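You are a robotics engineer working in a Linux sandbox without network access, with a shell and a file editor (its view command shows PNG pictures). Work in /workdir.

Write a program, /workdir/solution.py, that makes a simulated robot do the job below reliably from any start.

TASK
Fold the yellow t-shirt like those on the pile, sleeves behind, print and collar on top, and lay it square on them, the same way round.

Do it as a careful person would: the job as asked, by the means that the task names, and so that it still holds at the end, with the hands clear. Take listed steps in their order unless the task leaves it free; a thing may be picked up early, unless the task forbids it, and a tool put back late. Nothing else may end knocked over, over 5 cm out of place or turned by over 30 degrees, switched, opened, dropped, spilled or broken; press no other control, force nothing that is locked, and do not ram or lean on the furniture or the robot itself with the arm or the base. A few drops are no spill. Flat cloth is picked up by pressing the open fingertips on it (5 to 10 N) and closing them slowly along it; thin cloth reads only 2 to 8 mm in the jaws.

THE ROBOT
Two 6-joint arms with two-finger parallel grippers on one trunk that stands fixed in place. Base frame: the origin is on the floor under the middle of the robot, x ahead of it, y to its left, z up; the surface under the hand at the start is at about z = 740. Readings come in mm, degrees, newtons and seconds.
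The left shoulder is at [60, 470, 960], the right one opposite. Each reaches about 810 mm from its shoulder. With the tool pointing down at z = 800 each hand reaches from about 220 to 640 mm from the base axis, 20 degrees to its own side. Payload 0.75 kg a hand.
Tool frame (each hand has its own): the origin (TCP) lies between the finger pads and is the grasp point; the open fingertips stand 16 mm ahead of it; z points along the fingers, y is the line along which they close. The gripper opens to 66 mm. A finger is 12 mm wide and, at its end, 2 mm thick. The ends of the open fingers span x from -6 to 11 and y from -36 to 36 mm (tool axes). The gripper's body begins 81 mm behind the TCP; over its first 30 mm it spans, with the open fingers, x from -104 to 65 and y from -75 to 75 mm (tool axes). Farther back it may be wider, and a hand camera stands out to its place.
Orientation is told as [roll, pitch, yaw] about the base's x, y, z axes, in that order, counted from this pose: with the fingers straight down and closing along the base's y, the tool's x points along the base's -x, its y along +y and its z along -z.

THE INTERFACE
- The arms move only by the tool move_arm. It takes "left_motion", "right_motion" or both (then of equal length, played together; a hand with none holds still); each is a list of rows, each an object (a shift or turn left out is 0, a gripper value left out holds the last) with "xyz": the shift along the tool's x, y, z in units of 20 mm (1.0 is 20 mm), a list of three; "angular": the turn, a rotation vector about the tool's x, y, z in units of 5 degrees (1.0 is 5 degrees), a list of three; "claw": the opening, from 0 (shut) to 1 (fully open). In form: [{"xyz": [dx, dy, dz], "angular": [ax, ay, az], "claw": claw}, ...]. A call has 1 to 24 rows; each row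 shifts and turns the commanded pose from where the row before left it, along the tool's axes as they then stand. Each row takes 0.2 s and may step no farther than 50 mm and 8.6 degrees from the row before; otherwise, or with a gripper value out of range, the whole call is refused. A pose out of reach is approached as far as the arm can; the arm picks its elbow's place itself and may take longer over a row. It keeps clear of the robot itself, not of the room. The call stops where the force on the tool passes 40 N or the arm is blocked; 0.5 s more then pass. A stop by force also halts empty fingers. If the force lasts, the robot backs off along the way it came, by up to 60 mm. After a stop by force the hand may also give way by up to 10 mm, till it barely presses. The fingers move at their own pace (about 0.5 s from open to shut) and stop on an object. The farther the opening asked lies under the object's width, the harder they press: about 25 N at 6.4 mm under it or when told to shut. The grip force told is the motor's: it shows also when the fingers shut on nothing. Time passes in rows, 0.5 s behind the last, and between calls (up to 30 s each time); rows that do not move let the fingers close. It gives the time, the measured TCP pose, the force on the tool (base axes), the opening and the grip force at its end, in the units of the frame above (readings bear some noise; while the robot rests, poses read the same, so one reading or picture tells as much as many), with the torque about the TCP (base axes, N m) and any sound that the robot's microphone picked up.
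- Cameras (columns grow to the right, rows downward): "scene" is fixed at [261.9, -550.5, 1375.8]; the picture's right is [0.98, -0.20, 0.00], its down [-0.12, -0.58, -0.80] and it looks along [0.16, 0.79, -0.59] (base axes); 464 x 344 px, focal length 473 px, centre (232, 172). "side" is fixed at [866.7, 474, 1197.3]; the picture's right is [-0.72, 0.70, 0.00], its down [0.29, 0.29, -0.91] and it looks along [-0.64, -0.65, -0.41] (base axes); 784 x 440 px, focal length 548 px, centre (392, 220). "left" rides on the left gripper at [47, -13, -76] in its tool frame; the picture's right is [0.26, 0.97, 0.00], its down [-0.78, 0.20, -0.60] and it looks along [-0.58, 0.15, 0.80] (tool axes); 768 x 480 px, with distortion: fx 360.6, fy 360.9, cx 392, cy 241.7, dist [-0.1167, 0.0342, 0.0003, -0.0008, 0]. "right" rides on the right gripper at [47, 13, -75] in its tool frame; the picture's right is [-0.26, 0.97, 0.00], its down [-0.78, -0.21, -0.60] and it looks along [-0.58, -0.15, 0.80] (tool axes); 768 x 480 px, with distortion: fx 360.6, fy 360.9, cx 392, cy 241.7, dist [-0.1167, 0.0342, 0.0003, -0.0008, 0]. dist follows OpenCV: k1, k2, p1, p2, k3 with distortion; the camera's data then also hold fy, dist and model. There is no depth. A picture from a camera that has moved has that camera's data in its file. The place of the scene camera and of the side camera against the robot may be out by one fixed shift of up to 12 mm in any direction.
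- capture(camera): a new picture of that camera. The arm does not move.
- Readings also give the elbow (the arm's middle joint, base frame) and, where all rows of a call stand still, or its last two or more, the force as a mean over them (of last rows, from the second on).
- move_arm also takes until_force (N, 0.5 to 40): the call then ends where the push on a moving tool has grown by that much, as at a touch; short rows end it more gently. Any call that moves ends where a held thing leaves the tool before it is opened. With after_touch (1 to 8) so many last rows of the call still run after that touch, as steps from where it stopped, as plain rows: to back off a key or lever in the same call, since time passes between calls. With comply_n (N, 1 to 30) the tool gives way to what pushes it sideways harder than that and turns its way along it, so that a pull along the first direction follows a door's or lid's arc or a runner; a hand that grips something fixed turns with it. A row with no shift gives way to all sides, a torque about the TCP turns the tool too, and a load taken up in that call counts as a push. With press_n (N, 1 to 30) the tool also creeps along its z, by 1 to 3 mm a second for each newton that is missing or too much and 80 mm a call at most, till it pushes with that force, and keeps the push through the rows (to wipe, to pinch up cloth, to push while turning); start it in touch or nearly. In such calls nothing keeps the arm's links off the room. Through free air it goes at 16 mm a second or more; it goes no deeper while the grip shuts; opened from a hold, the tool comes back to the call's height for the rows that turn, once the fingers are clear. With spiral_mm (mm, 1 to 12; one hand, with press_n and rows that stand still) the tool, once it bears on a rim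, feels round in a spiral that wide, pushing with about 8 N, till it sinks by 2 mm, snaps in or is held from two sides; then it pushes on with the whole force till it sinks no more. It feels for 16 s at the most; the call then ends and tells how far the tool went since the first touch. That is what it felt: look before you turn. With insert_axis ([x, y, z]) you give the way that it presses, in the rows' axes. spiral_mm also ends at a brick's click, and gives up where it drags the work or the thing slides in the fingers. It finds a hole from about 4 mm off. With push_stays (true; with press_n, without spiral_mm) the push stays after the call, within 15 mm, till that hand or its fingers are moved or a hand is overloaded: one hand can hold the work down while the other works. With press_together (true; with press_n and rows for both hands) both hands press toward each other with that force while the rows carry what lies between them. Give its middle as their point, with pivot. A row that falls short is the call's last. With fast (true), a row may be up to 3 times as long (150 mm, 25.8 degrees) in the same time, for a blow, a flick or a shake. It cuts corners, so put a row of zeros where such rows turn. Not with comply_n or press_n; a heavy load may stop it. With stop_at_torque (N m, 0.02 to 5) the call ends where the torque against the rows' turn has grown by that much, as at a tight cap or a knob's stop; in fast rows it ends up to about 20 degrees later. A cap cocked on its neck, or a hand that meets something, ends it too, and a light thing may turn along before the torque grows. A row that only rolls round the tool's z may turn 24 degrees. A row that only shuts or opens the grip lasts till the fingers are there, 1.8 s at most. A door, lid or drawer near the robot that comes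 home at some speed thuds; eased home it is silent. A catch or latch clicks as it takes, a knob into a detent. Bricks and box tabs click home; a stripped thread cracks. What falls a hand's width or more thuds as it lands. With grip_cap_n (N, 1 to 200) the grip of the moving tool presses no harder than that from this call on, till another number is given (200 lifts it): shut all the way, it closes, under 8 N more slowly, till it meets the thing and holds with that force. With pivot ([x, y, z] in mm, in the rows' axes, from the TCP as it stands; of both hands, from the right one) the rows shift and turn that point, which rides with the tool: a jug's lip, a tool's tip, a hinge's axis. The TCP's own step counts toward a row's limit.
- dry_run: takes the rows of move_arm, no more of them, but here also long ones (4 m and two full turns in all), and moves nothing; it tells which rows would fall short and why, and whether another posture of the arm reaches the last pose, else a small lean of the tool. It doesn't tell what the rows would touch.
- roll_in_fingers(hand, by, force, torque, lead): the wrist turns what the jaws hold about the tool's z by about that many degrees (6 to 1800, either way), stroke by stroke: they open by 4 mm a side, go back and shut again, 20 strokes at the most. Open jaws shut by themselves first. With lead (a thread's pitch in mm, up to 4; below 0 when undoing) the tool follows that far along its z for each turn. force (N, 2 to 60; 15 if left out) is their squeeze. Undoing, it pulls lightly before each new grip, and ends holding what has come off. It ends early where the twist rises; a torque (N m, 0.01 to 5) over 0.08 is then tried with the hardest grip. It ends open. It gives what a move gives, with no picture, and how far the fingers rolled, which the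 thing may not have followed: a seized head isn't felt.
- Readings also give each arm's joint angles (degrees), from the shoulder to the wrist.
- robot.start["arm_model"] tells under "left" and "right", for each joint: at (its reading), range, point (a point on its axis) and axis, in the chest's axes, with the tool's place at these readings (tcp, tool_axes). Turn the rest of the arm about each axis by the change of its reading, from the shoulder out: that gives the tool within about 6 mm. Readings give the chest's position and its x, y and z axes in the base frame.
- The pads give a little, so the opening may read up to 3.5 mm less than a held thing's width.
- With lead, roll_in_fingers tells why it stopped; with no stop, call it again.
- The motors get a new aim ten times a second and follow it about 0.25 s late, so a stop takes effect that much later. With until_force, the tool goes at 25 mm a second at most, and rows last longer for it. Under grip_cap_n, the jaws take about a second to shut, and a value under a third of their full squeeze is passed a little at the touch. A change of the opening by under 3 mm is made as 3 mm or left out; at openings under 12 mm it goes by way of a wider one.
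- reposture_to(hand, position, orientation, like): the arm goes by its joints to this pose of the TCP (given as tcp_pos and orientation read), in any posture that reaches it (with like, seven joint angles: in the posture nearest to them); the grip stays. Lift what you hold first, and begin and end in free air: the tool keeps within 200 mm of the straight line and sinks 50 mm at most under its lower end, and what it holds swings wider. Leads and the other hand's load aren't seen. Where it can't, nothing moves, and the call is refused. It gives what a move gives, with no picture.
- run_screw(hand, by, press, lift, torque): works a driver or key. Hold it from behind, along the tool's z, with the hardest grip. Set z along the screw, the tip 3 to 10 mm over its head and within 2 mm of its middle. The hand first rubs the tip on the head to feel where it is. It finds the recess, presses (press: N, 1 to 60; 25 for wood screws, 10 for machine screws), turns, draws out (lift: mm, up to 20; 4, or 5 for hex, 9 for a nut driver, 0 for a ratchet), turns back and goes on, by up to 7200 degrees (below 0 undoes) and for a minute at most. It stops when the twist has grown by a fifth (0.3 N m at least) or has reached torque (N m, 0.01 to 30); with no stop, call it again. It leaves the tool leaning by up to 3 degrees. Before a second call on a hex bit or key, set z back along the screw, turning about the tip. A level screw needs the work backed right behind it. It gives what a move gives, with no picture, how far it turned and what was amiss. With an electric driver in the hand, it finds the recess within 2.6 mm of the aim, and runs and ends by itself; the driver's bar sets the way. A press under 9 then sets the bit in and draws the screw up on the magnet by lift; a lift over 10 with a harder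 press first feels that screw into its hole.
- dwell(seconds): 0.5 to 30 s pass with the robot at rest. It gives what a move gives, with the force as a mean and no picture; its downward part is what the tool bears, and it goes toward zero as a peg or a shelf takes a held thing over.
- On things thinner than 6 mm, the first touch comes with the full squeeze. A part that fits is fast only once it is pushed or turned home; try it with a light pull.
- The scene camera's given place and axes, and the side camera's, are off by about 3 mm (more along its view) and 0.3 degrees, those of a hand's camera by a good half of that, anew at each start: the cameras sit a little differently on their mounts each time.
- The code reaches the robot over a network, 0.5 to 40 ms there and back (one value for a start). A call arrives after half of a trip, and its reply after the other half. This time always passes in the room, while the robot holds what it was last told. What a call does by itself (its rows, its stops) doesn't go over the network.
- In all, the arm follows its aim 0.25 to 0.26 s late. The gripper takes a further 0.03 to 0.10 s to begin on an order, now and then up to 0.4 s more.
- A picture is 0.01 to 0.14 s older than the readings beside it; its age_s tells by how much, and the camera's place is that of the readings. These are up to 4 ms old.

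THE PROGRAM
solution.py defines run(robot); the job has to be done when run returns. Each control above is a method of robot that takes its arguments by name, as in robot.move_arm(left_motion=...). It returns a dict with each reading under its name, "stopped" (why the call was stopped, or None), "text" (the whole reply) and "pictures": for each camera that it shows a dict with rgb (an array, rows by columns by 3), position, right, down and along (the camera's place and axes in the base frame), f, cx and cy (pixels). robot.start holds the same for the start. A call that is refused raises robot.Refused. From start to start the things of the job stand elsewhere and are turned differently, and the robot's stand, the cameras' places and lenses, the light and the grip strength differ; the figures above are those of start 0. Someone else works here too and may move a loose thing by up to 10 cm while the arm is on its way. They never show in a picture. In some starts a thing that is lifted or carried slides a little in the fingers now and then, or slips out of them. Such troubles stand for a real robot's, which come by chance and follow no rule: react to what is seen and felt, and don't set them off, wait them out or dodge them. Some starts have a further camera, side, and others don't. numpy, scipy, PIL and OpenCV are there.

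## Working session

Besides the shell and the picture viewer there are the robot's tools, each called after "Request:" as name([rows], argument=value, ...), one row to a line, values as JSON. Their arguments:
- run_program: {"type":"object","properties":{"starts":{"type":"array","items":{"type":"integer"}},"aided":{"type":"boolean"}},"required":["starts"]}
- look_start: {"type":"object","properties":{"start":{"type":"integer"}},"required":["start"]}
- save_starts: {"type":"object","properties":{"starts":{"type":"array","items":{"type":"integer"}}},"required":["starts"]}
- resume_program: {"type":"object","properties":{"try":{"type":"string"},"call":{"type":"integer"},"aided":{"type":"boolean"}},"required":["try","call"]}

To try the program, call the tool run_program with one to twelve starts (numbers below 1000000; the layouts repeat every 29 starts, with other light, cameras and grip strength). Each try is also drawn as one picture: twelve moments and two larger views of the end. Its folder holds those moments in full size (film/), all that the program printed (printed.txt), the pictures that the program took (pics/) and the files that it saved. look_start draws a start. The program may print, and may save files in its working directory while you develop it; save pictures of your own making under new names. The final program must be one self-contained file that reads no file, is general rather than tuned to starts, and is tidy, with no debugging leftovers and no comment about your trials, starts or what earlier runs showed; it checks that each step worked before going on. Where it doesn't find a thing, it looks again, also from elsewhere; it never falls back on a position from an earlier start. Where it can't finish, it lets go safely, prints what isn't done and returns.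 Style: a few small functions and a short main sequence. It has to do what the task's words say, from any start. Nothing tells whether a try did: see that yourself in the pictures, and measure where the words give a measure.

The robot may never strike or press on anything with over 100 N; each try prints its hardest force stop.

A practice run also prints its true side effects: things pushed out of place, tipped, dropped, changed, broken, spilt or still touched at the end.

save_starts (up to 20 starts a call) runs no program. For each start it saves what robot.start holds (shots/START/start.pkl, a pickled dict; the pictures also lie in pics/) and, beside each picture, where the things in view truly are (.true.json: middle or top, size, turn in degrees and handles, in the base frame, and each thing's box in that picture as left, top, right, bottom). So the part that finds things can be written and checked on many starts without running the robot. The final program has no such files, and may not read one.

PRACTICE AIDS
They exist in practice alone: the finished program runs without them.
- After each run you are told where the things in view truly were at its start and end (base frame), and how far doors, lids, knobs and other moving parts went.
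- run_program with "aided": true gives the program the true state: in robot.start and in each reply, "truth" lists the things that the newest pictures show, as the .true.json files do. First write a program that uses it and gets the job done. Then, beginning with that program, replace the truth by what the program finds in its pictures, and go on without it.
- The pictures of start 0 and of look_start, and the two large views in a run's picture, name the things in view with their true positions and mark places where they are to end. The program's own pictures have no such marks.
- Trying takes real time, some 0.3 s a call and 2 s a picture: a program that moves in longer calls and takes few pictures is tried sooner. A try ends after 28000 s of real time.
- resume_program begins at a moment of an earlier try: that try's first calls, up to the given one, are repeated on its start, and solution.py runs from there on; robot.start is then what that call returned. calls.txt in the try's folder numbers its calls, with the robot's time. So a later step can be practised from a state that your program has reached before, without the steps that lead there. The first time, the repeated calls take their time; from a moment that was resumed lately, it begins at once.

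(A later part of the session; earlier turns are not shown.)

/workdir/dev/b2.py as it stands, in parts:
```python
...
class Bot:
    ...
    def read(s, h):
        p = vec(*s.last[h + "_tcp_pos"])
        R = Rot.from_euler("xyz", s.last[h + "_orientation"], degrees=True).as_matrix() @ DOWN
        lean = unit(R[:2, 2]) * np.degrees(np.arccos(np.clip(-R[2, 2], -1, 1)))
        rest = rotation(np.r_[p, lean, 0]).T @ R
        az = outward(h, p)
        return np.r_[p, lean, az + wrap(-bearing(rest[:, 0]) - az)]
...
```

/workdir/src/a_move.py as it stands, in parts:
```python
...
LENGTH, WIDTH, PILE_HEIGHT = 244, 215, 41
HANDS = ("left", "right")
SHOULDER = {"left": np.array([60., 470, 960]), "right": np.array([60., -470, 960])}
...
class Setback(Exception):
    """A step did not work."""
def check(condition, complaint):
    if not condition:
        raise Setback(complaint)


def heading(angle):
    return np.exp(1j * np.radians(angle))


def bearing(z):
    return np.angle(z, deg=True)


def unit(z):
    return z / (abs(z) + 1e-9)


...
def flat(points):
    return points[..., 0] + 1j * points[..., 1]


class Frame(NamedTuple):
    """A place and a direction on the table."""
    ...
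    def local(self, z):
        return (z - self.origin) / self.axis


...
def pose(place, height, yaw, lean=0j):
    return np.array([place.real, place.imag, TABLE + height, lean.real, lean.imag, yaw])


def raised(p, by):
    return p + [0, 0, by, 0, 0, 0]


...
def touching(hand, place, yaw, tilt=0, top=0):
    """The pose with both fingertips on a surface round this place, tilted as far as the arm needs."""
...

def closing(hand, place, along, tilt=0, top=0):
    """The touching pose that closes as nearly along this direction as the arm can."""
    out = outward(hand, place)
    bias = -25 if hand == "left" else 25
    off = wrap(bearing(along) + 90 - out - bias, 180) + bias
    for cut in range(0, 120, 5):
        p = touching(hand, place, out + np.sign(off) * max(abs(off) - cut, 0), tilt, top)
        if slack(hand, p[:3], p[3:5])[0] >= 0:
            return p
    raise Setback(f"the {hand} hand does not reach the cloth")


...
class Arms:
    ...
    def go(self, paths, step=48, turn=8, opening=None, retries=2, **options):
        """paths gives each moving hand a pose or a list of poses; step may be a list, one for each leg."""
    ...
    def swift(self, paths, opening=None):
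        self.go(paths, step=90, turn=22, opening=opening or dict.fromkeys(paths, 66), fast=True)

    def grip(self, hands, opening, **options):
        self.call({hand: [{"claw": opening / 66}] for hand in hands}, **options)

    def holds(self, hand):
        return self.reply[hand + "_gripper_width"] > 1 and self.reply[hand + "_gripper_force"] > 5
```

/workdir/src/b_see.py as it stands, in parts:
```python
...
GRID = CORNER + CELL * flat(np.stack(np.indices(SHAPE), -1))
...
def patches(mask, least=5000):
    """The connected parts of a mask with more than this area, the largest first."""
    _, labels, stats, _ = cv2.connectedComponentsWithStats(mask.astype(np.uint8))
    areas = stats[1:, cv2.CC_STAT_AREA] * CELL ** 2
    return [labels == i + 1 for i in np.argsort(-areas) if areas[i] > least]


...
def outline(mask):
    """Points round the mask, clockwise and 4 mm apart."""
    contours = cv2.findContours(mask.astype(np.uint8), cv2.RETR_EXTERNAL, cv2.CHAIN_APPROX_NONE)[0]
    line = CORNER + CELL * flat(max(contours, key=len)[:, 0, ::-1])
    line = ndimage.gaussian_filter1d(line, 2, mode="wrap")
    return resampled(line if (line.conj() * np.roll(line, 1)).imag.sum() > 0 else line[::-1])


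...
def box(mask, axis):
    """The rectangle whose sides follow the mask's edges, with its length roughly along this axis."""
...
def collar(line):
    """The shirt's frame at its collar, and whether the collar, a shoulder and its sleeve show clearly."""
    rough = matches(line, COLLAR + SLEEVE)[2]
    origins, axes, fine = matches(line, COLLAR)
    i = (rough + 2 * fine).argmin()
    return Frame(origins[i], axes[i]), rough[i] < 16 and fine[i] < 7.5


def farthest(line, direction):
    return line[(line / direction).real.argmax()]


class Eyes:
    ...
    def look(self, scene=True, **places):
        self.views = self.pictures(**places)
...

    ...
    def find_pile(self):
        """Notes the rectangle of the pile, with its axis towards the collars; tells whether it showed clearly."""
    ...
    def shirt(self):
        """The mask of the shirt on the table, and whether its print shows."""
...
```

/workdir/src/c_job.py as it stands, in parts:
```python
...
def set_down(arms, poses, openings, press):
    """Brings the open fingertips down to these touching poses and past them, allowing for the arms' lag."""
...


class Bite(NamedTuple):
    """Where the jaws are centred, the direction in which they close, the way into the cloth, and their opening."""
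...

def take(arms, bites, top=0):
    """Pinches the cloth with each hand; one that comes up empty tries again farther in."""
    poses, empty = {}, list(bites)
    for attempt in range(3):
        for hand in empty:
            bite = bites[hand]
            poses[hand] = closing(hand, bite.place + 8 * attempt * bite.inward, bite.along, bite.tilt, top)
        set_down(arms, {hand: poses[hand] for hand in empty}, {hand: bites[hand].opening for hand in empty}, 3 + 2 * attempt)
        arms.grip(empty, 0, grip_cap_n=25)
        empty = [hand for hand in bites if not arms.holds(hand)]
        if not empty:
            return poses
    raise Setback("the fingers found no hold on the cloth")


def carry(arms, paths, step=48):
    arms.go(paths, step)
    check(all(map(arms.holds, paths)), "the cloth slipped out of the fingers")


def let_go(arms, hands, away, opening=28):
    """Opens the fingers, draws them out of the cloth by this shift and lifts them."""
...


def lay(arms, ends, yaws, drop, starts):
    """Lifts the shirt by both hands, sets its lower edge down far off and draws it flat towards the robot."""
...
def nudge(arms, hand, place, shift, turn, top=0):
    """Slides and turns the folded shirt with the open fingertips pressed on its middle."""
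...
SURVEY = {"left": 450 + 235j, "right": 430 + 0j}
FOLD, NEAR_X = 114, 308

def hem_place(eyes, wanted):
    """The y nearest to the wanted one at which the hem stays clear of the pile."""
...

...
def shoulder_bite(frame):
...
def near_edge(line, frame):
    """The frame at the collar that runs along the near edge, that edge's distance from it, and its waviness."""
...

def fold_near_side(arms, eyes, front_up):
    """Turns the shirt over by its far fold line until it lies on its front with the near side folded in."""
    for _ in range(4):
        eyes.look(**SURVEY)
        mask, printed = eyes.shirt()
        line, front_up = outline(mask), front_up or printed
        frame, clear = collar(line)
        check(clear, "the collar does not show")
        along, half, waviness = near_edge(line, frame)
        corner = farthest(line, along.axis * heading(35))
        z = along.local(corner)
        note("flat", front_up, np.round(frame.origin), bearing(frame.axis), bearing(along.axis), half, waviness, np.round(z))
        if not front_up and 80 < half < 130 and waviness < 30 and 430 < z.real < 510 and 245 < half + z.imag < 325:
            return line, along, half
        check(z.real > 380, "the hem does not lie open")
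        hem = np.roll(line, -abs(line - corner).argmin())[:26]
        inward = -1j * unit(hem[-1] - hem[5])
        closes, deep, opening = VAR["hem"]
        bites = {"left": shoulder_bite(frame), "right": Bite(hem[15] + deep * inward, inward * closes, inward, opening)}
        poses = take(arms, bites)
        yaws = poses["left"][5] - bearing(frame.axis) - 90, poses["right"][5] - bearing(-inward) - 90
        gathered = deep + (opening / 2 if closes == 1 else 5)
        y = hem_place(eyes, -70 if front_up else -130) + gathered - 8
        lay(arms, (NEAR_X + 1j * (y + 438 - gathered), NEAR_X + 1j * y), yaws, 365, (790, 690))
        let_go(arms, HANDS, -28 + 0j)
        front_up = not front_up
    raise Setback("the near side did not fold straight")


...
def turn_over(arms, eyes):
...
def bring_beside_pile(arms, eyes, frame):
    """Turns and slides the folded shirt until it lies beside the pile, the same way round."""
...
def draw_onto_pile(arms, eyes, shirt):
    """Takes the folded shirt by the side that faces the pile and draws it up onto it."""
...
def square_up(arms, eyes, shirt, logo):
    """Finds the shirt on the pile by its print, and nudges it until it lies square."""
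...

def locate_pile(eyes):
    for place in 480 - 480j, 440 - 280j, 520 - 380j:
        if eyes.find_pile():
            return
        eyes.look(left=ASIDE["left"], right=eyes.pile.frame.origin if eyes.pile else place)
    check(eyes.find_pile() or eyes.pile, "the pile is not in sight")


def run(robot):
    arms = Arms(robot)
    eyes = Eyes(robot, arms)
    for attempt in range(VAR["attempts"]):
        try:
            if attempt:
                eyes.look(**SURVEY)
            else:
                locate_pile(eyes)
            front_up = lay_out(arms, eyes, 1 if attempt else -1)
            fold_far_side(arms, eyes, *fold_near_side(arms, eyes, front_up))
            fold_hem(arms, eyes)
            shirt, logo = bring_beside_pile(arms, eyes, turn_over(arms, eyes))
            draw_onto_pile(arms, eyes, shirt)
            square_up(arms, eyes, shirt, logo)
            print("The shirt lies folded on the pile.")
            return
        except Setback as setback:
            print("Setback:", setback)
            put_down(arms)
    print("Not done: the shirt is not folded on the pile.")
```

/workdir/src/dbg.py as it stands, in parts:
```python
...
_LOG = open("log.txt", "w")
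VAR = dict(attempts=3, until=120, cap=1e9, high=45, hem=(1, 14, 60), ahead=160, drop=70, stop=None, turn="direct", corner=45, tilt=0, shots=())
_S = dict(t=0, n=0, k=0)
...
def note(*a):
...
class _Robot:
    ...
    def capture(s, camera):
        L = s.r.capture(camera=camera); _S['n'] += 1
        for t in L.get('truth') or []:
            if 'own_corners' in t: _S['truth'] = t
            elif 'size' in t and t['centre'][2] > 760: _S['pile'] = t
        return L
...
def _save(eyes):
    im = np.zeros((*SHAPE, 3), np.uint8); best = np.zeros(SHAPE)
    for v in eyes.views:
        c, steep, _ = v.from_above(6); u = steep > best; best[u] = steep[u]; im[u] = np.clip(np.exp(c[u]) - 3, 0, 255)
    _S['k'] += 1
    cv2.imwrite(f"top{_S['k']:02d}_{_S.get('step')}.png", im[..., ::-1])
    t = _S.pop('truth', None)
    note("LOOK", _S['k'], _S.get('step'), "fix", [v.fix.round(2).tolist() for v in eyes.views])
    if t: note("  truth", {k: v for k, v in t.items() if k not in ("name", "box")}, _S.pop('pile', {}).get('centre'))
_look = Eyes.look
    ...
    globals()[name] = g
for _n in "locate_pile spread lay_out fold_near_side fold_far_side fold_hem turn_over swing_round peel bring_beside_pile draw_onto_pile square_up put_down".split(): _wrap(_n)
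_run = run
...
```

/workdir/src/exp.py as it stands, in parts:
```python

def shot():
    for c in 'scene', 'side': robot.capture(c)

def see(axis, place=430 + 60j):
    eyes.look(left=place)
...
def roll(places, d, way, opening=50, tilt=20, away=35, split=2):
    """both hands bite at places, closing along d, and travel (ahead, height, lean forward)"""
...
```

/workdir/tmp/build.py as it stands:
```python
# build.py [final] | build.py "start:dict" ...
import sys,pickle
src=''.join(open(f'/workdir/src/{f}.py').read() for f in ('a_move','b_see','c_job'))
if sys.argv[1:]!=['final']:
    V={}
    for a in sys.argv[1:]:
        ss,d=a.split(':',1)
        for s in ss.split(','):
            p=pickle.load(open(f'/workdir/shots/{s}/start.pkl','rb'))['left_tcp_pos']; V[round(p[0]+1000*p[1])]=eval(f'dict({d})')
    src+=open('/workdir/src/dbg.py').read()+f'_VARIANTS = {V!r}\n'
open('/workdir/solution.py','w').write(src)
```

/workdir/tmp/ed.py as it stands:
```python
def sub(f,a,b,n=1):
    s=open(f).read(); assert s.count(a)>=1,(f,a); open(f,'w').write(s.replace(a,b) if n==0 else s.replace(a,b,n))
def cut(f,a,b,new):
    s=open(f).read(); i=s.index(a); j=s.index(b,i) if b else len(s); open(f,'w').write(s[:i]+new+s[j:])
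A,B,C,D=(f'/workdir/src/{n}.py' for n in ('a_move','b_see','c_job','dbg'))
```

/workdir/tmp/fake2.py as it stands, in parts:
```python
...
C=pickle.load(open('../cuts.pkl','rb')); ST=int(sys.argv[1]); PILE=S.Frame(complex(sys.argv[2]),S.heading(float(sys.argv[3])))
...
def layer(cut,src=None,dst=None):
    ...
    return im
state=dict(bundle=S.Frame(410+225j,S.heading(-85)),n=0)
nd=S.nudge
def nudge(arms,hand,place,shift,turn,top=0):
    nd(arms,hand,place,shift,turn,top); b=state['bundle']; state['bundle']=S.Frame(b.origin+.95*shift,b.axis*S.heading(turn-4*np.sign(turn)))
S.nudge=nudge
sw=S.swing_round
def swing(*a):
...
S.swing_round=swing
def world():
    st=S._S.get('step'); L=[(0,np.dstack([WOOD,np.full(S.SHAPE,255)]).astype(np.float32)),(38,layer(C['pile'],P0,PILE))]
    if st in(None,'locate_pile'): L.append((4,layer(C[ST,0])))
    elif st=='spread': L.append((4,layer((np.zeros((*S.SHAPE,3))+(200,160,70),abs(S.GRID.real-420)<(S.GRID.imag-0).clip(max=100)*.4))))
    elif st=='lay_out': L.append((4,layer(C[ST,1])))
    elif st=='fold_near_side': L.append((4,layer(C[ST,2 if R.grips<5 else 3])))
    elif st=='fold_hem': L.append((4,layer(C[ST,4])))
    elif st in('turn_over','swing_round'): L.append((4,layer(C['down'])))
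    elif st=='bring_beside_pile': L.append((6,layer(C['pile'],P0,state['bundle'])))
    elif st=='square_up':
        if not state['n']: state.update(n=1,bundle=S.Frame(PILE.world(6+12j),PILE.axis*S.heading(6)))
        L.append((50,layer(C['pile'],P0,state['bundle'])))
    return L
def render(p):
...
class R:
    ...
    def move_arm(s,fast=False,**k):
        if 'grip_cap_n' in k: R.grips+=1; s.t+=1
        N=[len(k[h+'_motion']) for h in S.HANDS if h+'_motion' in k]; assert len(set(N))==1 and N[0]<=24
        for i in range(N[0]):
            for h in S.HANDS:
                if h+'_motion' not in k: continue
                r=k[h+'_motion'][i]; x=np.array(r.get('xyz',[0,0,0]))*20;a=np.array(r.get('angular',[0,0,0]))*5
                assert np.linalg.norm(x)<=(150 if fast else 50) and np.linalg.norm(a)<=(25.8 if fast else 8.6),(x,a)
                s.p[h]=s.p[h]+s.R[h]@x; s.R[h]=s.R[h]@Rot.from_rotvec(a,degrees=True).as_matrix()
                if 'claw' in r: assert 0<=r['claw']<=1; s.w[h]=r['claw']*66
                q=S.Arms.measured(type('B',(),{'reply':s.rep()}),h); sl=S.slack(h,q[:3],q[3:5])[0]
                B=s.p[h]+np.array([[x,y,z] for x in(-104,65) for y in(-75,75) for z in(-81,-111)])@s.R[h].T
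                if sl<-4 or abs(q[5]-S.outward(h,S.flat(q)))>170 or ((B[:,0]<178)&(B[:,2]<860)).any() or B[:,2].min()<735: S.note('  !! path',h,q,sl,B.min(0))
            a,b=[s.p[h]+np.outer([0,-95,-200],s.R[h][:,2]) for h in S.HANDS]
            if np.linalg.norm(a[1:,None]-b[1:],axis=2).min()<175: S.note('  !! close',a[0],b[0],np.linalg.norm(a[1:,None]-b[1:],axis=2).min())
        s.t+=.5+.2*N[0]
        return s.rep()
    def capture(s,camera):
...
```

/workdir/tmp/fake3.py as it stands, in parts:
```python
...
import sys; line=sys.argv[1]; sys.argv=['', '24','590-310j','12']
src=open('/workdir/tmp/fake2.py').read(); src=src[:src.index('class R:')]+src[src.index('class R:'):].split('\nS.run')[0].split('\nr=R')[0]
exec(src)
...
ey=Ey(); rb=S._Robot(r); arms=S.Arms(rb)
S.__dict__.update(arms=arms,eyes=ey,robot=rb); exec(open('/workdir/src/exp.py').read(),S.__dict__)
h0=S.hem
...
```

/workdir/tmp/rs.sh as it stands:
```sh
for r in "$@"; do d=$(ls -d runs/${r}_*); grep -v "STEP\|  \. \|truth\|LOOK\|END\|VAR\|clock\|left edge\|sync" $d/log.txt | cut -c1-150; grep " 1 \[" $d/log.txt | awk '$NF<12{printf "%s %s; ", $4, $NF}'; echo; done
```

```bash
cd /workdir; cp src/c_job.py tmp/c_job_v1.py; cp src/exp.py tmp/exp_v1.py; python3 - <<'E'
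exec(open('/workdir/tmp/ed.py').read())
s=open(C).read()
i,j=s.index("def fold_near_side"),s.index("def locate_pile")
new='''def open_hem(arms, frame, corner):
    """Draws the hem's far corner out from the near edge."""
    out, z = frame.axis * heading(45), frame.local(corner)
    yaw = take(arms, {"right": Bite(corner - 2 * out, out, -out, 32)})["right"][5]
    way = (z - 10, 60), (complex(z.real - 20, (z.imag + 120) / 2), 70), (complex(z.real - 12, 120), 28)
    carry(arms, {"right": [pose(frame.world(place), height, yaw) for place, height in way]}, 35)
    let_go(arms, ["right"], 20 * out)


def fold_near_side(arms, eyes, front_up):
    """Turns the shirt over by its far fold line until it lies on its front with the near side folded in."""
    for _ in range(6):
        eyes.look(**SURVEY)
        mask, printed = eyes.shirt()
        line, front_up = outline(mask), front_up or printed
        frame, clear = collar(line)
        check(clear, "the collar does not show")
        along, half, waviness = near_edge(line, frame)
        corner = farthest(line, along.axis * heading(35))
        z = along.local(corner)
        note("flat", front_up, np.round(frame.origin), bearing(frame.axis), bearing(along.axis), half, waviness, np.round(z))
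        if not front_up and 80 < half < 130 and waviness < 30 and 430 < z.real < 510 and 230 < half + z.imag < 325:
            return line, along, half
        check(z.real > 380, "the hem does not lie open")
        if z.imag < 45:
            open_hem(arms, along, corner)
            continue
        hem = np.roll(line, -abs(line - corner).argmin())[:26]
        inward = -1j * unit(hem[-1] - hem[5])
        bites = {"left": shoulder_bite(frame), "right": Bite(hem[VAR["near"]] + 12 * inward, inward, inward, 54)}
        poses = take(arms, bites)
        yaws = poses["left"][5] - bearing(frame.axis) - 90, poses["right"][5] - bearing(-inward) - 90
        y = hem_place(eyes, -70 if front_up else -130) + 31
        lay(arms, (NEAR_X + 1j * (y + 399), NEAR_X + 1j * y), yaws, 365, (790, 690))
        let_go(arms, HANDS, -28 + 0j)
        front_up = not front_up
    raise Setback("the near side did not fold straight")


def fold_far_side(arms, eyes, line, frame, half):
    """Carries the far sleeve and the far corner of the hem over onto the back, so that the strip narrows to the hem."""
    outs = {"left": frame.axis * heading(105), "right": frame.axis * heading(45)}
    corners = {hand: farthest(line, out) for hand, out in outs.items()}
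    poses = take(arms, {hand: Bite(corners[hand] - 8 * out, out, -out, 40) for hand, out in outs.items()})
    widths = {"left": 2 * np.clip(half, 103, 113), "right": np.clip(half + frame.local(corners["right"]).imag - VAR["flap"], 172, 205)}
    paths = {}
    for hand, height, yaw in ("left", VAR["high"], -90), ("right", 28, 90):
        z, fold = frame.local(corners[hand] - 22 * outs[hand]), widths[hand] - half
        radius = z.imag - fold
        reach = radius - .4 * (height - 20) if hand == "left" else radius + 6
        paths[hand] = [pose(frame.world(complex(z.real, fold + (radius - reach + (radius + reach) * np.cos(k * np.pi)) / 2)),
                            26 + k * (height - 26) + .6 * radius * np.sin(k * np.pi),
                            poses[hand][5] + k * (yaw - poses[hand][5]), 45j * k * frame.axis) for k in np.linspace(.2, 1, 5)]
    carry(arms, paths)
    let_go(arms, HANDS, -45j * frame.axis, 34)


def fold_hem(arms, eyes):
    """Draws the strip in by its hem and lays the hem on the shoulders."""
    eyes.look(**SURVEY)
    mask = eyes.shirt()[0]
    frame, length, width, bulge = strip = box(mask, 1j)
    z, axis = frame.local(outline(mask)), frame.axis
    sides = z.imag[abs(z.real + length / 2 - 25) < 15]
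    note("strip", np.round(frame.origin), bearing(frame.axis), strip[1:], sides.min(), sides.max())
    check(420 < length < 510 and 170 < width < 250 and bulge < 45, "the sides are not folded square")
    across = {"left": sides.min() + 13, "right": sides.max() - 13}
    take(arms, {hand: Bite(frame.world(complex(13 - length / 2, across[hand])), 1j * axis, axis * heading(45 * side), 44, tilt)
                for hand, side, tilt in (("left", 1, 44), ("right", -1, 35))})
    way = (-10, 120), (-90, 250), (-15, 215), (70, 170), (VAR["ahead"] - 35, 110), (VAR["ahead"], 60)
    paths = {}
    for hand, side, sag, tilts in ("left", -1, 15, (45, 55, 50, 50, 55, 55)), ("right", 1, 5, (25, 35, 30, 20, 10, 0)):
        paths[hand] = [pose(frame.world(complex(25 - length / 2 + ahead, across[hand] + VAR["shift"] * (ahead > 0))),
                            height + sag * (height > 200), bearing(side * axis), tilt * side * axis)
                       for (ahead, height), tilt in zip(way, tilts)]
    carry(arms, paths, 35)
    let_go(arms, HANDS, 25 * axis, 36)


def folded(eyes, axis):
    """The rectangle of the folded shirt on the table."""
    found = box(eyes.shirt()[0], axis)
    note("bundle", np.round(found.frame.origin), bearing(found.frame.axis), found[1:])
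    check(abs(found.length - LENGTH) < 50 and abs(found.width - WIDTH) < 45 and found.bulge < 45,
          "the shirt is not folded to the pile's size")
    return found


def working_place(pile):
    """A place for the pile that both hands reach and that one curved push from the side leads to."""
    travel, slant, bend = np.meshgrid(np.arange(0, 400, 8), np.arange(-21, 22, 3), np.linspace(-.16, .16, 17))
    places = Frame(pile.origin + 1j * pile.axis * travel * heading(slant + bend * travel / 2), pile.axis * heading(bend * travel))
    reach = [abs(places.world(z) - flat(SHOULDER["left"])) - most for z, most in ((150 + 82j, 740), (-112 + 82j, 640))]
    faults = np.maximum([*reach, 300 - places.world(-112 + 82j).real, 2 * abs(bearing(places.axis) - 8) - 20], 0).sum(0)
    best = (faults + travel / 30 + places.origin.imag / 10 + abs(slant) / 4 + 20 * abs(bend)).argmin()
    return Frame(places.origin.flat[best], places.axis.flat[best])


def turn_shirt(arms, eyes, beside):
    """Turns the folded shirt until its collar points at the robot, clear of this place of the pile."""
    goal = Frame(complex(400, beside.world(np.array([-122 + 107j, 122 + 107j])).imag.max() + 155), heading(170))
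    frame = Frame(430 + 60j, 1j)
    for _ in range(4):
        eyes.look(left=frame.origin)
        frame = folded(eyes, frame.axis).frame
        shift, turn = goal.origin - frame.origin, bearing(goal.axis / frame.axis)
        if abs(shift) < 30 and shift.imag < 18 and abs(turn) < 22:
            return frame
        nudge(arms, "left", frame.origin, 1.1 * shift, 1.2 * turn)
        frame = goal
    raise Setback("the shirt did not turn")


def slide_pile(arms, start, end):
    """Pushes the pile along an arc, with both fingertips where the line of its drag meets its side."""
    turn, chord = bearing(end.axis / start.axis), end.origin - start.origin
    if abs(chord) < 15:
        return
    way = chord / start.axis / heading(turn / 2)
    side = -np.sign(way.imag)
    offset = (88 ** 2 * np.radians(turn) + side * WIDTH / 2 * way.real) / way.imag
    contact = complex(np.clip(offset, -70, 70), side * (WIDTH / 2 + 3))
    path = []
    for k, gap in (0, 38), *((k, 0) for k in np.linspace(0, 1, 6)):
        frame = Frame(start.origin + k * chord * heading((k - 1) * turn / 2), start.axis * heading(k * turn))
        path.append(touching("right", frame.world(contact + 1j * side * gap), bearing(frame.axis) - 90 * side, 25, 7))
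    set_down(arms, {"right": path[0]}, None, 0)
    lag = arms.goal["right"] - path[0]
    arms.go({"right": [p + lag for p in path[1:]]}, step=22)
    back = 25j * side * end.axis
    arms.go({"right": [arms.goal["right"] + [back.real, back.imag, up, 0, 0, 0] for up in (10, 120)]}, step=40)


def lay_on_pile(arms, shirt, pile):
    """Lifts the shirt by the corners of its fold, hangs its collar over the pile's far edge and draws it flat."""
    frame, length, width, _ = shirt
    half, fold, sides = width / 2 - 25, VAR["deep"] - length / 2, {"left": -1, "right": 1}
    poses = take(arms, {hand: Bite(frame.world(complex(fold, side * half)), frame.axis, frame.axis, 40 + VAR["deep"], 20)
                        for hand, side in sides.items()})
    turn = bearing(-pile.axis / frame.axis)
    way = [(frame.world(fold - ahead), height, 0, 0) for ahead, height in ((10, 60), (20, 170), (15, 300))]
    way += [(pile.world(ahead), PILE_HEIGHT + height, 1, lean)
            for ahead, height, lean in ((150, 275, 15), (140, 232, 15), (90, 222, 20), (10, 162, 20), (-70, 70, 20), (VAR["end"], 32, 20))]
    paths = {}
    for hand, side in sides.items():
        outs = 1j * side * frame.axis, -1j * side * pile.axis
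        paths[hand] = [pose(place + half * outs[k], height, poses[hand][5] + k * turn, lean * pile.axis - 20 * outs[k])
                       for place, height, k, lean in way]
    carry(arms, paths, VAR["step"])
    let_go(arms, HANDS, -30 * pile.axis, 36)


def inspect(eyes, pile):
    """Measures the shirt on the pile by its print and by the outline of both."""
    eyes.look(right=pile.origin)
    top = eyes.top(PILE_HEIGHT + 10)
    logo = top.logo(abs(GRID - pile.origin) < 170)
    check(logo, "the print does not show on the pile")
    mask = patches(top.cloth & (abs(GRID - pile.origin) < 300))[0]
    z = pile.local(outline(mask))
    note("on pile", np.round(pile.local(logo.origin)), bearing(logo.axis / pile.axis), z.real.min(), z.real.max(), z.imag.min(), z.imag.max())


def stack(arms, eyes):
    """Slides the pile within reach of both hands, lays the shirt on it, and slides it back."""
    home = eyes.pile.frame
    place = working_place(home)
    note("home", np.round(home.origin), bearing(home.axis), "place", np.round(place.origin), bearing(place.axis))
    frame = turn_shirt(arms, eyes, place)
    slide_pile(arms, home, place)
    eyes.look(left=frame.origin + 40j, right=place.origin)
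    eyes.pile = None
    note("clear", eyes.find_pile(), np.round(eyes.pile.frame.origin), bearing(eyes.pile.frame.axis), eyes.pile[1:])
    lay_on_pile(arms, folded(eyes, frame.axis), eyes.pile.frame)
    inspect(eyes, eyes.pile.frame)
    slide_pile(arms, eyes.pile.frame, home)
    inspect(eyes, home)


'''
s=s[:i]+new+s[j:]
s=s.replace('''            shirt, logo = bring_beside_pile(arms, eyes, turn_over(arms, eyes))
            draw_onto_pile(arms, eyes, shirt)
            square_up(arms, eyes, shirt, logo)
''','''            stack(arms, eyes)
''')
open(C,'w').write(s)
sub(D,'''high=45, hem=(1, 14, 60), ahead=160, drop=70, stop=None, turn="direct", corner=45, tilt=0, shots=())''','''high=40, near=18, flap=80, ahead=160, shift=12, deep=16, end=-110, step=40, shots=())''')
sub(D,"fold_hem turn_over swing_round peel bring_beside_pile draw_onto_pile square_up put_down","fold_hem open_hem stack turn_shirt slide_pile lay_on_pile inspect put_down")
open('src/exp.py','w').write('''
def shot():
    for c in 'scene', 'side': robot.capture(c)
''')
f='tmp/fake2.py'; s=open(f).read()
i,j=s.index("sw=S.swing_round"),s.index("def world")
s=s[:i]+'''sp=S.slide_pile
def slide(arms,a,b):
    global PILE
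    sp(arms,a,b); PILE=b
S.slide_pile=slide
'''+s[j:]
i,j=s.index("    elif st in('turn_over'"),s.index("    return L")
s=s[:i]+'''    elif st in('turn_shirt','stack'): L.append((4,layer(C['down'],DOWN0,state['bundle'])))
'''+s[j:]
s=s.replace("state=dict(bundle=S.Frame(410+225j,S.heading(-85)),n=0)","DOWN0=S.box(C['down'][1]>0,1j).frame; state=dict(bundle=S.Frame(425+80j,S.heading(88)),n=0)").replace("S.heading(turn-4*np.sign(turn))","S.heading(.8*turn)")
s=s.replace("            a,b=[s.p[h]","""                z=PILE.local(S.flat(B)); inside=(abs(z.real)<130)&(abs(z.imag)<115)&(B[:,2]<792)
                if inside.any(): S.note('  !! pile',h,q,B[inside,2].min())
            a,b=[s.p[h]""")
open(f,'w').write(s)
E
python3 tmp/build.py; python3 - <<'E'
import sys,pickle,numpy as np,os
os.chdir('/workdir/tmp/f'); sys.path.insert(0,'/workdir'); import solution as S
for s,c,h in pickle.load(open('../piles.pkl','rb')):
    w=S.working_place(S.Frame(c,S.heading(h))); d=w.origin-c; hh=S.bearing(w.axis)
    print(s,c,h,'->',np.round(w.origin),round(hh),'trav',round(abs(d)),'slant',round(S.bearing(d)-90-(h+hh)/2),'reach',[round(abs(w.world(z)-60-470j)) for z in(150+82j,-112+82j)],'ymax',round(w.world(122+107j).imag))
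E
python3 tmp/fake2.py 24 583-320j 12; grep -v "  \. \|LOOK" tmp/f/log.txt | cut -c1-150 | tail -32
```

```text
1 (492-262j) 32.0 -> (446-160j) 16 trav 112 slant 0 reach [718, 636] ymax -23
3 (426-431j) 22.0 -> (431-175j) 12 trav 256 slant -18 reach [732, 636] ymax -45
4 (437-351j) -7.0 -> (424-183j) 10 trav 168 slant 3 reach [740, 638] ymax -57
5 (460-322j) 11.0 -> (433-181j) 11 trav 144 slant 0 reach [740, 641] ymax -52
6 (537-403j) 16.0 -> (454-161j) 16 trav 256 slant 3 reach [726, 640] ymax -24
7 (431-416j) -12.0 -> (431-176j) 12 trav 240 slant 0 reach [732, 638] ymax -46
8 (411-285j) 2.0 -> (420-173j) 6 trav 112 slant -9 reach [740, 623] ymax -53
9 (513-432j) -20.0 -> (446-168j) 13 trav 272 slant 18 reach [735, 638] ymax -37
10 (405-290j) -8.0 -> (414-154j) 0 trav 136 slant 0 reach [740, 594] ymax -47
11 (473-420j) -14.0 -> (452-165j) 12 trav 256 slant 6 reach [740, 635] ymax -36
12 (402-358j) -9.0 -> (426-168j) 6 trav 192 slant -6 reach [740, 619] ymax -48
13 (409-280j) -19.0 -> (422-153j) 1 trav 128 slant 3 reach [740, 597] ymax -43
14 (397-355j) -5.0 -> (421-156j) 3 trav 200 slant -6 reach [738, 603] ymax -43
15 (519-358j) 2.0 -> (468-156j) 14 trav 208 slant 6 reach [737, 639] ymax -22
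16 (408-287j) 17.0 -> (425-176j) 8 trav 112 slant -21 reach [740, 629] ymax -53
18 (463-450j) -27.0 -> (430-180j) 11 trav 272 slant 15 reach [737, 639] ymax -52
19 (583-320j) 12.0 -> (486-145j) 16 trav 200 slant 15 reach [738, 640] ymax -9
20 (385-280j) 12.0 -> (416-156j) 2 trav 128 slant -21 reach [738, 598] ymax -45
21 (441-382j) -13.0 -> (443-174j) 12 trav 208 slant 0 reach [739, 641] ymax -44
22 (416-482j) 30.0 -> (419-170j) 5 trav 312 slant -18 reach [740, 617] ymax -53
24 (432-327j) 15.0 -> (424-175j) 9 trav 152 slant -9 reach [736, 629] ymax -51
25 (390-218j) -7.0 -> (410-149j) -1 trav 72 slant -12 reach [737, 586] ymax -44
26 (409-447j) 20.0 -> (424-183j) 9 trav 264 slant -18 reach [741, 638] ymax -58
27 (439-492j) 20.0 -> (429-172j) 14 trav 320 slant -15 reach [723, 636] ymax -39
28 (549-396j) 25.0 -> (462-155j) 15 trav 256 slant 0 reach [731, 636] ymax -21
The shirt lies folded on the pile.
0s #0 clock 20:07:26
0s #0 VAR {'attempts': 3, 'until': 120, 'cap': 1000000000.0, 'high': 40, 'near': 18, 'flap': 80, 'ahead': 160, 'shift': 12, 'deep': 16, 'end': -110, '
2s #3 STEP locate_pile
2s #3 left edge 480.0
2s #3 STEP lay_out
2s #3 STEP spread
16s #12 tail 4.0
32s #23 diagonal True False -134.0 109572.0
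48s #31 STEP fold_near_side
49s #35 flat True (411+348j) -84.8 -92.0 116.1 8.8 (463+157j)
67s #47 flat True (411+348j) -84.8 -92.0 116.1 8.8 (463+157j)
85s #59 flat False (410+421j) -89.2 -89.5 90.6 7.3 (480+184j)
85s #59 STEP fold_far_side
96s #66 STEP fold_hem
97s #70 strip (426+178j) 90.6 (472.2 203.1 5.8) -102.0 104.2
109s #77 STEP stack
109s #77 home (584-318j) 13.4 place (508-124j) 17.6
109s #77 STEP turn_shirt
112s #80 bundle (425+79j) 87.8 (219.0 223.0 32.0)
122s #88 bundle (399+175j) 166.8 (220.1 223.4 30.2)
122s #88 STEP slide_pile
132s #97 clear True (508-123j) 18.4 (230.7 205.6 1.9)
132s #97 bundle (399+175j) 166.7 (220.0 223.2 31.4)
132s #97 STEP lay_on_pile
146s #105 STEP inspect
148s #108 on pile (-2+2j) 8.2 -113.6 112.4 -109.1 92.6
148s #108 STEP slide_pile
157s #113 STEP inspect
160s #116 on pile (-5+1j) 4.8 -114.1 112.0 -106.6 96.0
160s #116 END 20:07:51
```

```bash
cd /workdir; sed -i 's|places.origin.imag / 10|places.origin.imag / 5|' src/c_job.py; python3 tmp/build.py; echo 'VAR.update(shots=("lay_on_pile",)); fold_hem(arms, eyes); stack(arms, eyes) # 027_start19' > tmp/queue.txt
```

```text
(no output)
```

Request:
resume_program(try="027_start19", call=59)

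```text
start 19: the program ran to its end; ended at 188 s after 61 calls; force stops 0; side effects: none; picture: runs/046_start19/film.png
truly, at the start (base frame, mm): yellow t-shirt middle [471.0, 334.0, 777.0], its own corners (two of the hem, then the upper outer ends) [[444.0, 373.0, 741.0], [482.0, 339.0, 742.0], [451.0, 230.0, 741.0], [449.0, 298.0, 741.0]], the middle of its top edge [465.0, 301.0, 801.0], 16% lying open; folded yellow t-shirt middle [583.0, -320.0, 771.0], turned -78.0 degrees; folded yellow t-shirt middle [594.0, -307.0, 750.0], turned -81.0 degrees
truly, at the end (base frame, mm): yellow t-shirt middle [568.0, -311.0, 786.0], its own corners (two of the hem, then the upper outer ends) [[660.0, -171.0, 742.0], [647.0, -411.0, 764.0], [667.0, -388.0, 784.0], [608.0, -272.0, 795.0]], the middle of its top edge [686.0, -286.0, 772.0], 35% lying open
```

```bash
cd /workdir; sh tmp/rs.sh 046; X='(220,760)' Y='(-480,340)' python3 tmp/m.py 3 1.2 046:2
```

```text
110s #9 strip (435+156j) 88.5 (470.6 216.8 6.2) -98.7 100.4
126s #16 home (577-320j) 9.8 place (469-152j) 13.8
129s #19 bundle (414+72j) 89.5 (243.5 233.1 7.4)
141s #27 bundle (402+138j) 178.6 (235.2 232.9 7.3)
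152s #36 clear True (504-161j) 12.8 (235.8 217.2 1.2)
152s #36 bundle (403+137j) 179.3 (234.3 233.4 7.3)
174s #53 on pile (24+13j) -9.9 -115.3 140.9 -147.6 124.5
187s #61 on pile (4+25j) 1.1 -143.5 122.6 -148.6 140.1
left 4.0; right 4.0; left 6.3; right 2.0; 
```

View /workdir/tmp/a.png

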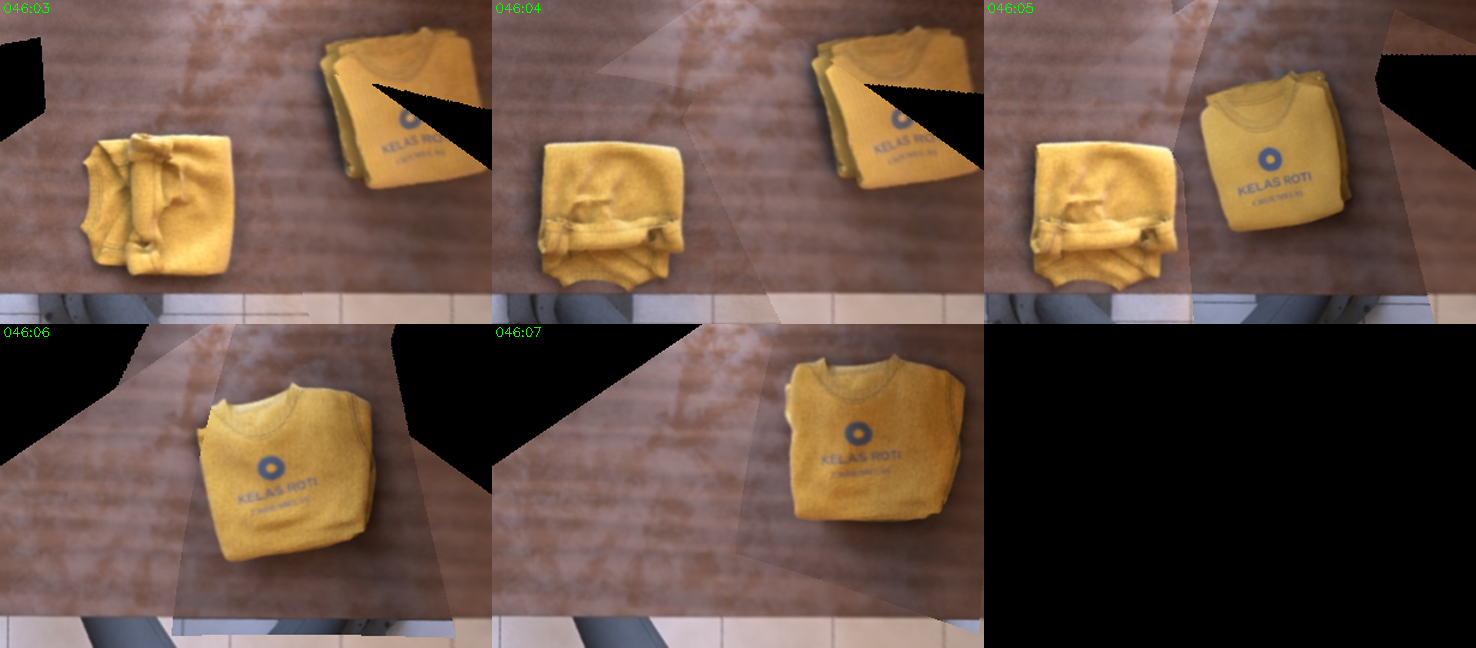

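```bash
cd /workdir; ls runs/046_start19/pics | grep -v json | tr '\n' ' '; grep "  \. " runs/046_start19/log.txt | sed -n '/15[0-9]s/,/175s/p' | cut -c1-140 | head -30; python3 - <<'E'
import cv2,glob,sys
sys.path.insert(0,'tmp'); from geo import grid
F=sorted(glob.glob('runs/046_start19/film/*')); print([f.split('/')[-1] for f in F])
E
```

```text
077_scene.png 078_side.png 080_left.png 081_right.png 084_left.png 085_right.png 086_scene.png 097_left.png 098_scene.png 106_left.png 107_scene.png 115_left.png 116_right.png 117_scene.png 122_scene.png 123_side.png 125_scene.png 126_side.png 128_scene.png 129_side.png 133_right.png 134_scene.png 142_right.png 143_scene.png 150s #32   . right 4 [ 542. -284.  890.   -6.   24.  104.] err [ -2.   6. -13.] F [-0.  0. -3.] w 66.0
152s #33   . left 5 [ 492.  393. 1270.   35.   -6. -170.] err [ 3. -2. -6.] F [ 7. -2.  6.] w 66.0
152s #33   . right 5 [ 559. -367. 1270.   41.    8.  172.] err [  2.   1. -10.] F [-4. -1. -5.] w 66.0
156s #37   . left 7 [505. 228. 849.  -0. -20. -91.] err [-1.  4. -2.] F [-7.  4.  1.] w 56.1
156s #37   . right 7 [503.  38. 849.   0.  41.  89.] err [4. 1. 4.] F [-12. -10.   0.] w 55.8
157s #38   . left 2 [505. 228. 787.  -0. -20. -91.] err [4. 2. 5.] F [ 1. -0.  2.] w 56.1
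157s #38   . right 2 [503.  38. 787.   0.  41.  89.] err [6. 2. 5.] F [-8. -8.  3.] w 55.8
158s #39   . left 3 [500. 226. 750.  -0. -20. -91.] err [ 8.  0. 14.] F [-0.  2. 14.] w 56.4
158s #39   . right 3 [497.  36. 751.   0.  41.  89.] err [ 7.  4. 10.] F [2. 1. 4.] w 55.8
161s #40   . left 1 [500. 226. 750.  -0. -20. -91.] err [ 9. -3. 14.] F [-2.  2. 11.] w 6.3
161s #40   . right 1 [497.  36. 751.   0.  41.  89.] err [7. 4. 8.] F [-7. -6.  6.] w 2.0
166s #43   . left 24 [376. -96. 813.  24. -15. -77.] err [167.  36. 148.] F [ 11. -14.  -1.] w 5.6
166s #43   . right 24 [ 417. -275.  813.   15.   24.  103.] err [173.  40. 160.] F [13.  4.  0.] w 1.7
168s #46   . left 8 [376. -96. 813.  24. -15. -77.] err [19.  5. -3.] F [  6. -10.   3.] w 5.9
168s #46   . right 8 [ 417. -275.  813.   15.   24.  103.] err [ 3.  5. -1.] F [ 5.  2. -1.] w 2.0
170s #49   . left 1 [376. -96. 813.  24. -15. -77.] err [ 4. -1. -5.] F [ 3. -5.  1.] w 36.0
170s #49   . right 1 [ 417. -275.  813.   15.   24.  103.] err [ 3.  5. -2.] F [ 5.  1. -1.] w 36.0
171s #50   . left 4 [ 347. -103.  908.   24.  -15.  -77.] err [  3.   2. -24.] F [ 1. -1. -4.] w 36.0
171s #50   . right 4 [ 387. -282.  908.   15.   24.  103.] err [ 0.  1. -9.] F [-0. -0. -5.] w 36.0
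174s #51   . left 8 [ 530.  445. 1270.   36.   -2. -163.] err [ 1.  3. -2.] F [-8.  0. -9.] w 66.0
174s #51   . right 8 [ 594. -376. 1270.   47.    8.  170.] err [ 2. -0. -5.] F [-11.  -2. -10.] w 66.0
178s #54   . right 12 [448. -26. 853.   2.  -0. -77.] err [ 1. -1.  2.] F [-10. -13.  -1.] w 66.0
179s #55   . right 2 [448. -26. 791.   0.  -2. -77.] err [2. 1. 2.] F [-8. -9.  2.] w 66.0
180s #56   . right 2 [447. -27. 761.   0.  -2. -77.] err [6. 4. 6.] F [-2. -1.  2.] w 66.0
183s #57   . right 12 [ 533. -213.  764.    4.  -25.  -80.] err [-12.  33.  -3.] F [ 4. 15.  4.] w 65.7
184s #58   . right 4 [ 529. -189.  884.    4.  -25.  -80.] err [ -1.   2. -21.] F [ 1.  0. -4.] w 66.0
187s #59   . left 11 [ 530.  445. 1270.   36.   -2. -163.] err [ 1.  3. -0.] F [-5.  0. -4.] w 66.0
187s #59   . right 11 [ 600. -535. 1270.   47.   -6.  153.] err [  7.  -6. -18.] F [ 6. -0.  1.] w 66.0
['00_103s.png', '01_111s.png', '02_113s.png', '03_126s.png', '04_130s.png', '05_142s.png', '06_150s.png', '07_161s.png', '08_166s.png', '09_174s.png', '10_184s.png', '11_188s.png']
```

View /workdir/runs/046_start19/film.png

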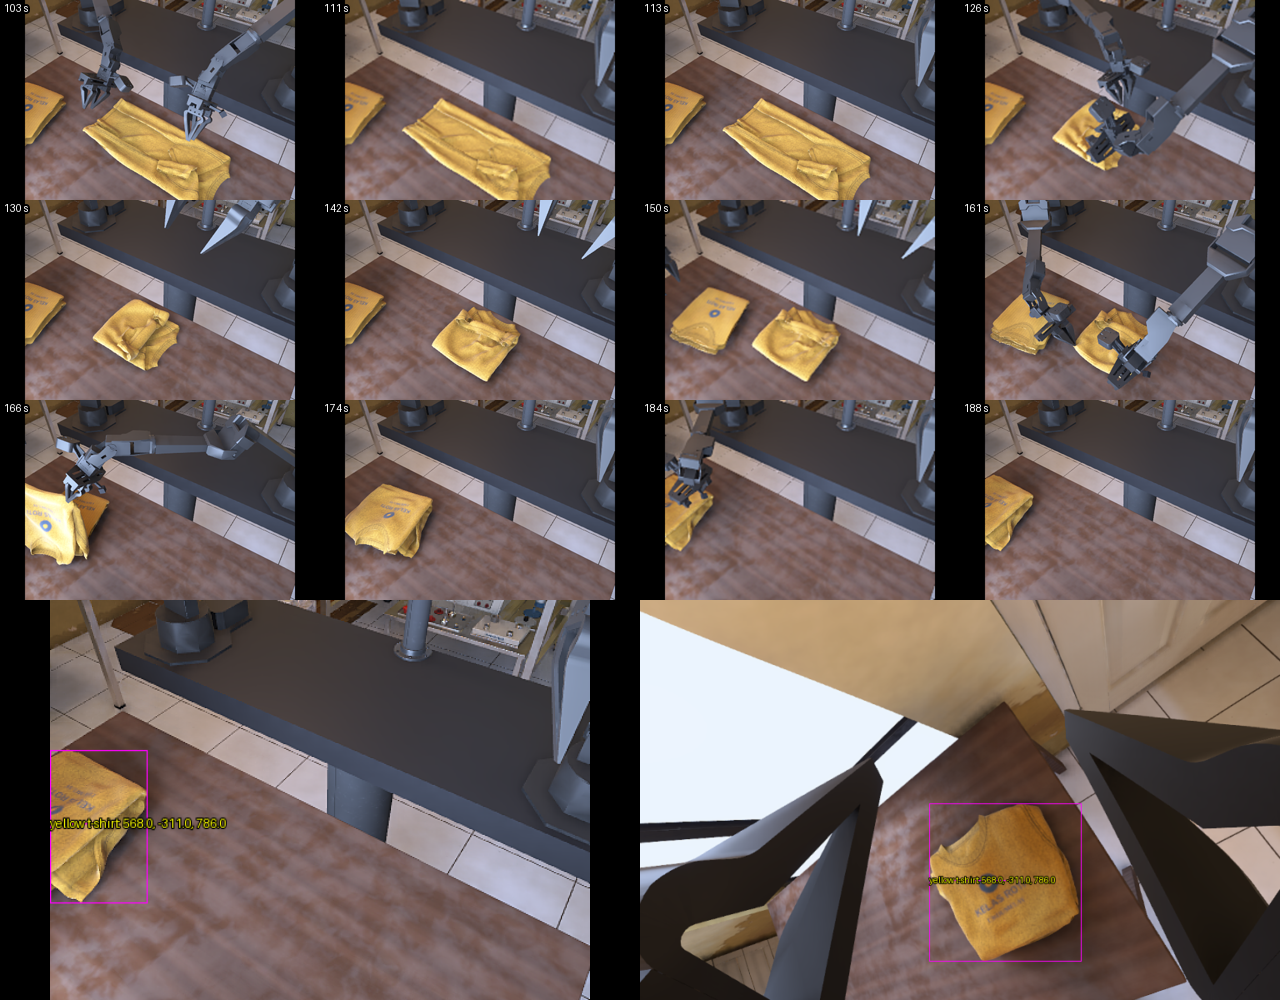

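```bash
cd /workdir; python3 - <<'E'
exec(open('/workdir/tmp/ed.py').read())
cut(C,"def take(","def carry(",'''def take(arms, bites, press=3, thickness=1):
    """Pinches the cloth with each hand; one that holds less than this thickness tries again farther in."""
    poses, empty = {}, list(bites)
    for attempt in range(3):
        for hand in empty:
            bite = bites[hand]
            poses[hand] = closing(hand, bite.place + 7 * attempt * bite.inward, bite.along, bite.tilt)
        set_down(arms, {hand: poses[hand] for hand in empty}, {hand: bites[hand].opening for hand in empty}, press + 2 * attempt)
        arms.grip(empty, 0, grip_cap_n=25)
        empty = [hand for hand in bites if not arms.holds(hand, thickness)]
        if not empty:
            break
    check(all(map(arms.holds, bites)), "the fingers found no hold on the cloth")
    return poses


''')
sub(A,'''    def holds(self, hand):
        return self.reply[hand + "_gripper_width"] > 1 and''','''    def holds(self, hand, thickness=1):
        return self.reply[hand + "_gripper_width"] > thickness and''')
sub(A,'''def closing(hand, place, along, tilt=0, top=0):''','''def closing(hand, place, along, tilt=0):''')
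sub(A,'''max(abs(off) - cut, 0), tilt, top)''','''max(abs(off) - cut, 0), tilt)''')
sub(C,'''                        for hand, side in sides.items()})
    turn =''','''                        for hand, side in sides.items()}, press=7, thickness=4)
    turn =''')
sub(C,"((10, 60), (20, 170), (15, 300))","((10, 60), (20, 180), (15, 290))")
sub(C,"((150, 275, 15), (140, 232, 15), (90, 222, 20)","((150, 262, 15), (135, 228, 15), (85, 215, 20)")
sub(C,'''VAR["flap"], 172, 205)''','''VAR["flap"], 252 - VAR["flap"], 205)''')
sub(C,"2 * np.clip(half, 103, 113)","2 * np.clip(half, 101, 109)")
sub(C,"FOLD, NEAR_X = 114, 308","FOLD, NEAR_X = 111, 308")
sub(C,"np.arange(-21, 22, 3)","np.arange(-15, 16, 3)")
sub(C,"- 90 * side, 25, 7))","- 90 * side, 25, 12))")
sub(C,'''    set_down(arms, {"right": path[0]}, None, 0)
    lag = arms.goal["right"] - path[0]
    arms.go({"right": [p + lag for p in path[1:]]}, step=22)
''','''    arms.swift({"right": raised(path[0], 100)})
    arms.go({"right": path}, step=[30] + [22] * 6)
''')
sub(D,"ahead=160, shift=12, deep=16, end=-110, step=40","ahead=176, shift=10, deep=16, end=-114, step=48")
sub(D,'''_S.pop('pile', {}).get('centre'))''','''_S.pop('pile', []))''')
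sub(D,'''elif 'size' in t and t['centre'][2] > 760: _S['pile'] = t''','''elif 'size' in t: _S.setdefault('pile', {})[t['centre'][2]] = (t['centre'][:2], t['yaw'] + 90)''')
sub(D,"until=120","until=130")
E
python3 tmp/build.py "1,3,9,17,22,28:near=21,flap=95"; python3 tmp/fake2.py 24 440-400j -12; grep "!!\|CRASH\|Error\|SETB" tmp/f/log.txt | cut -c1-150
```

```text
The shirt lies folded on the pile.
153s #110   !! path left [ 284.2 -123.   827.    23.7  -15.5  -78.2] 30.4 [ 163.3 -217.9  851.4]
```

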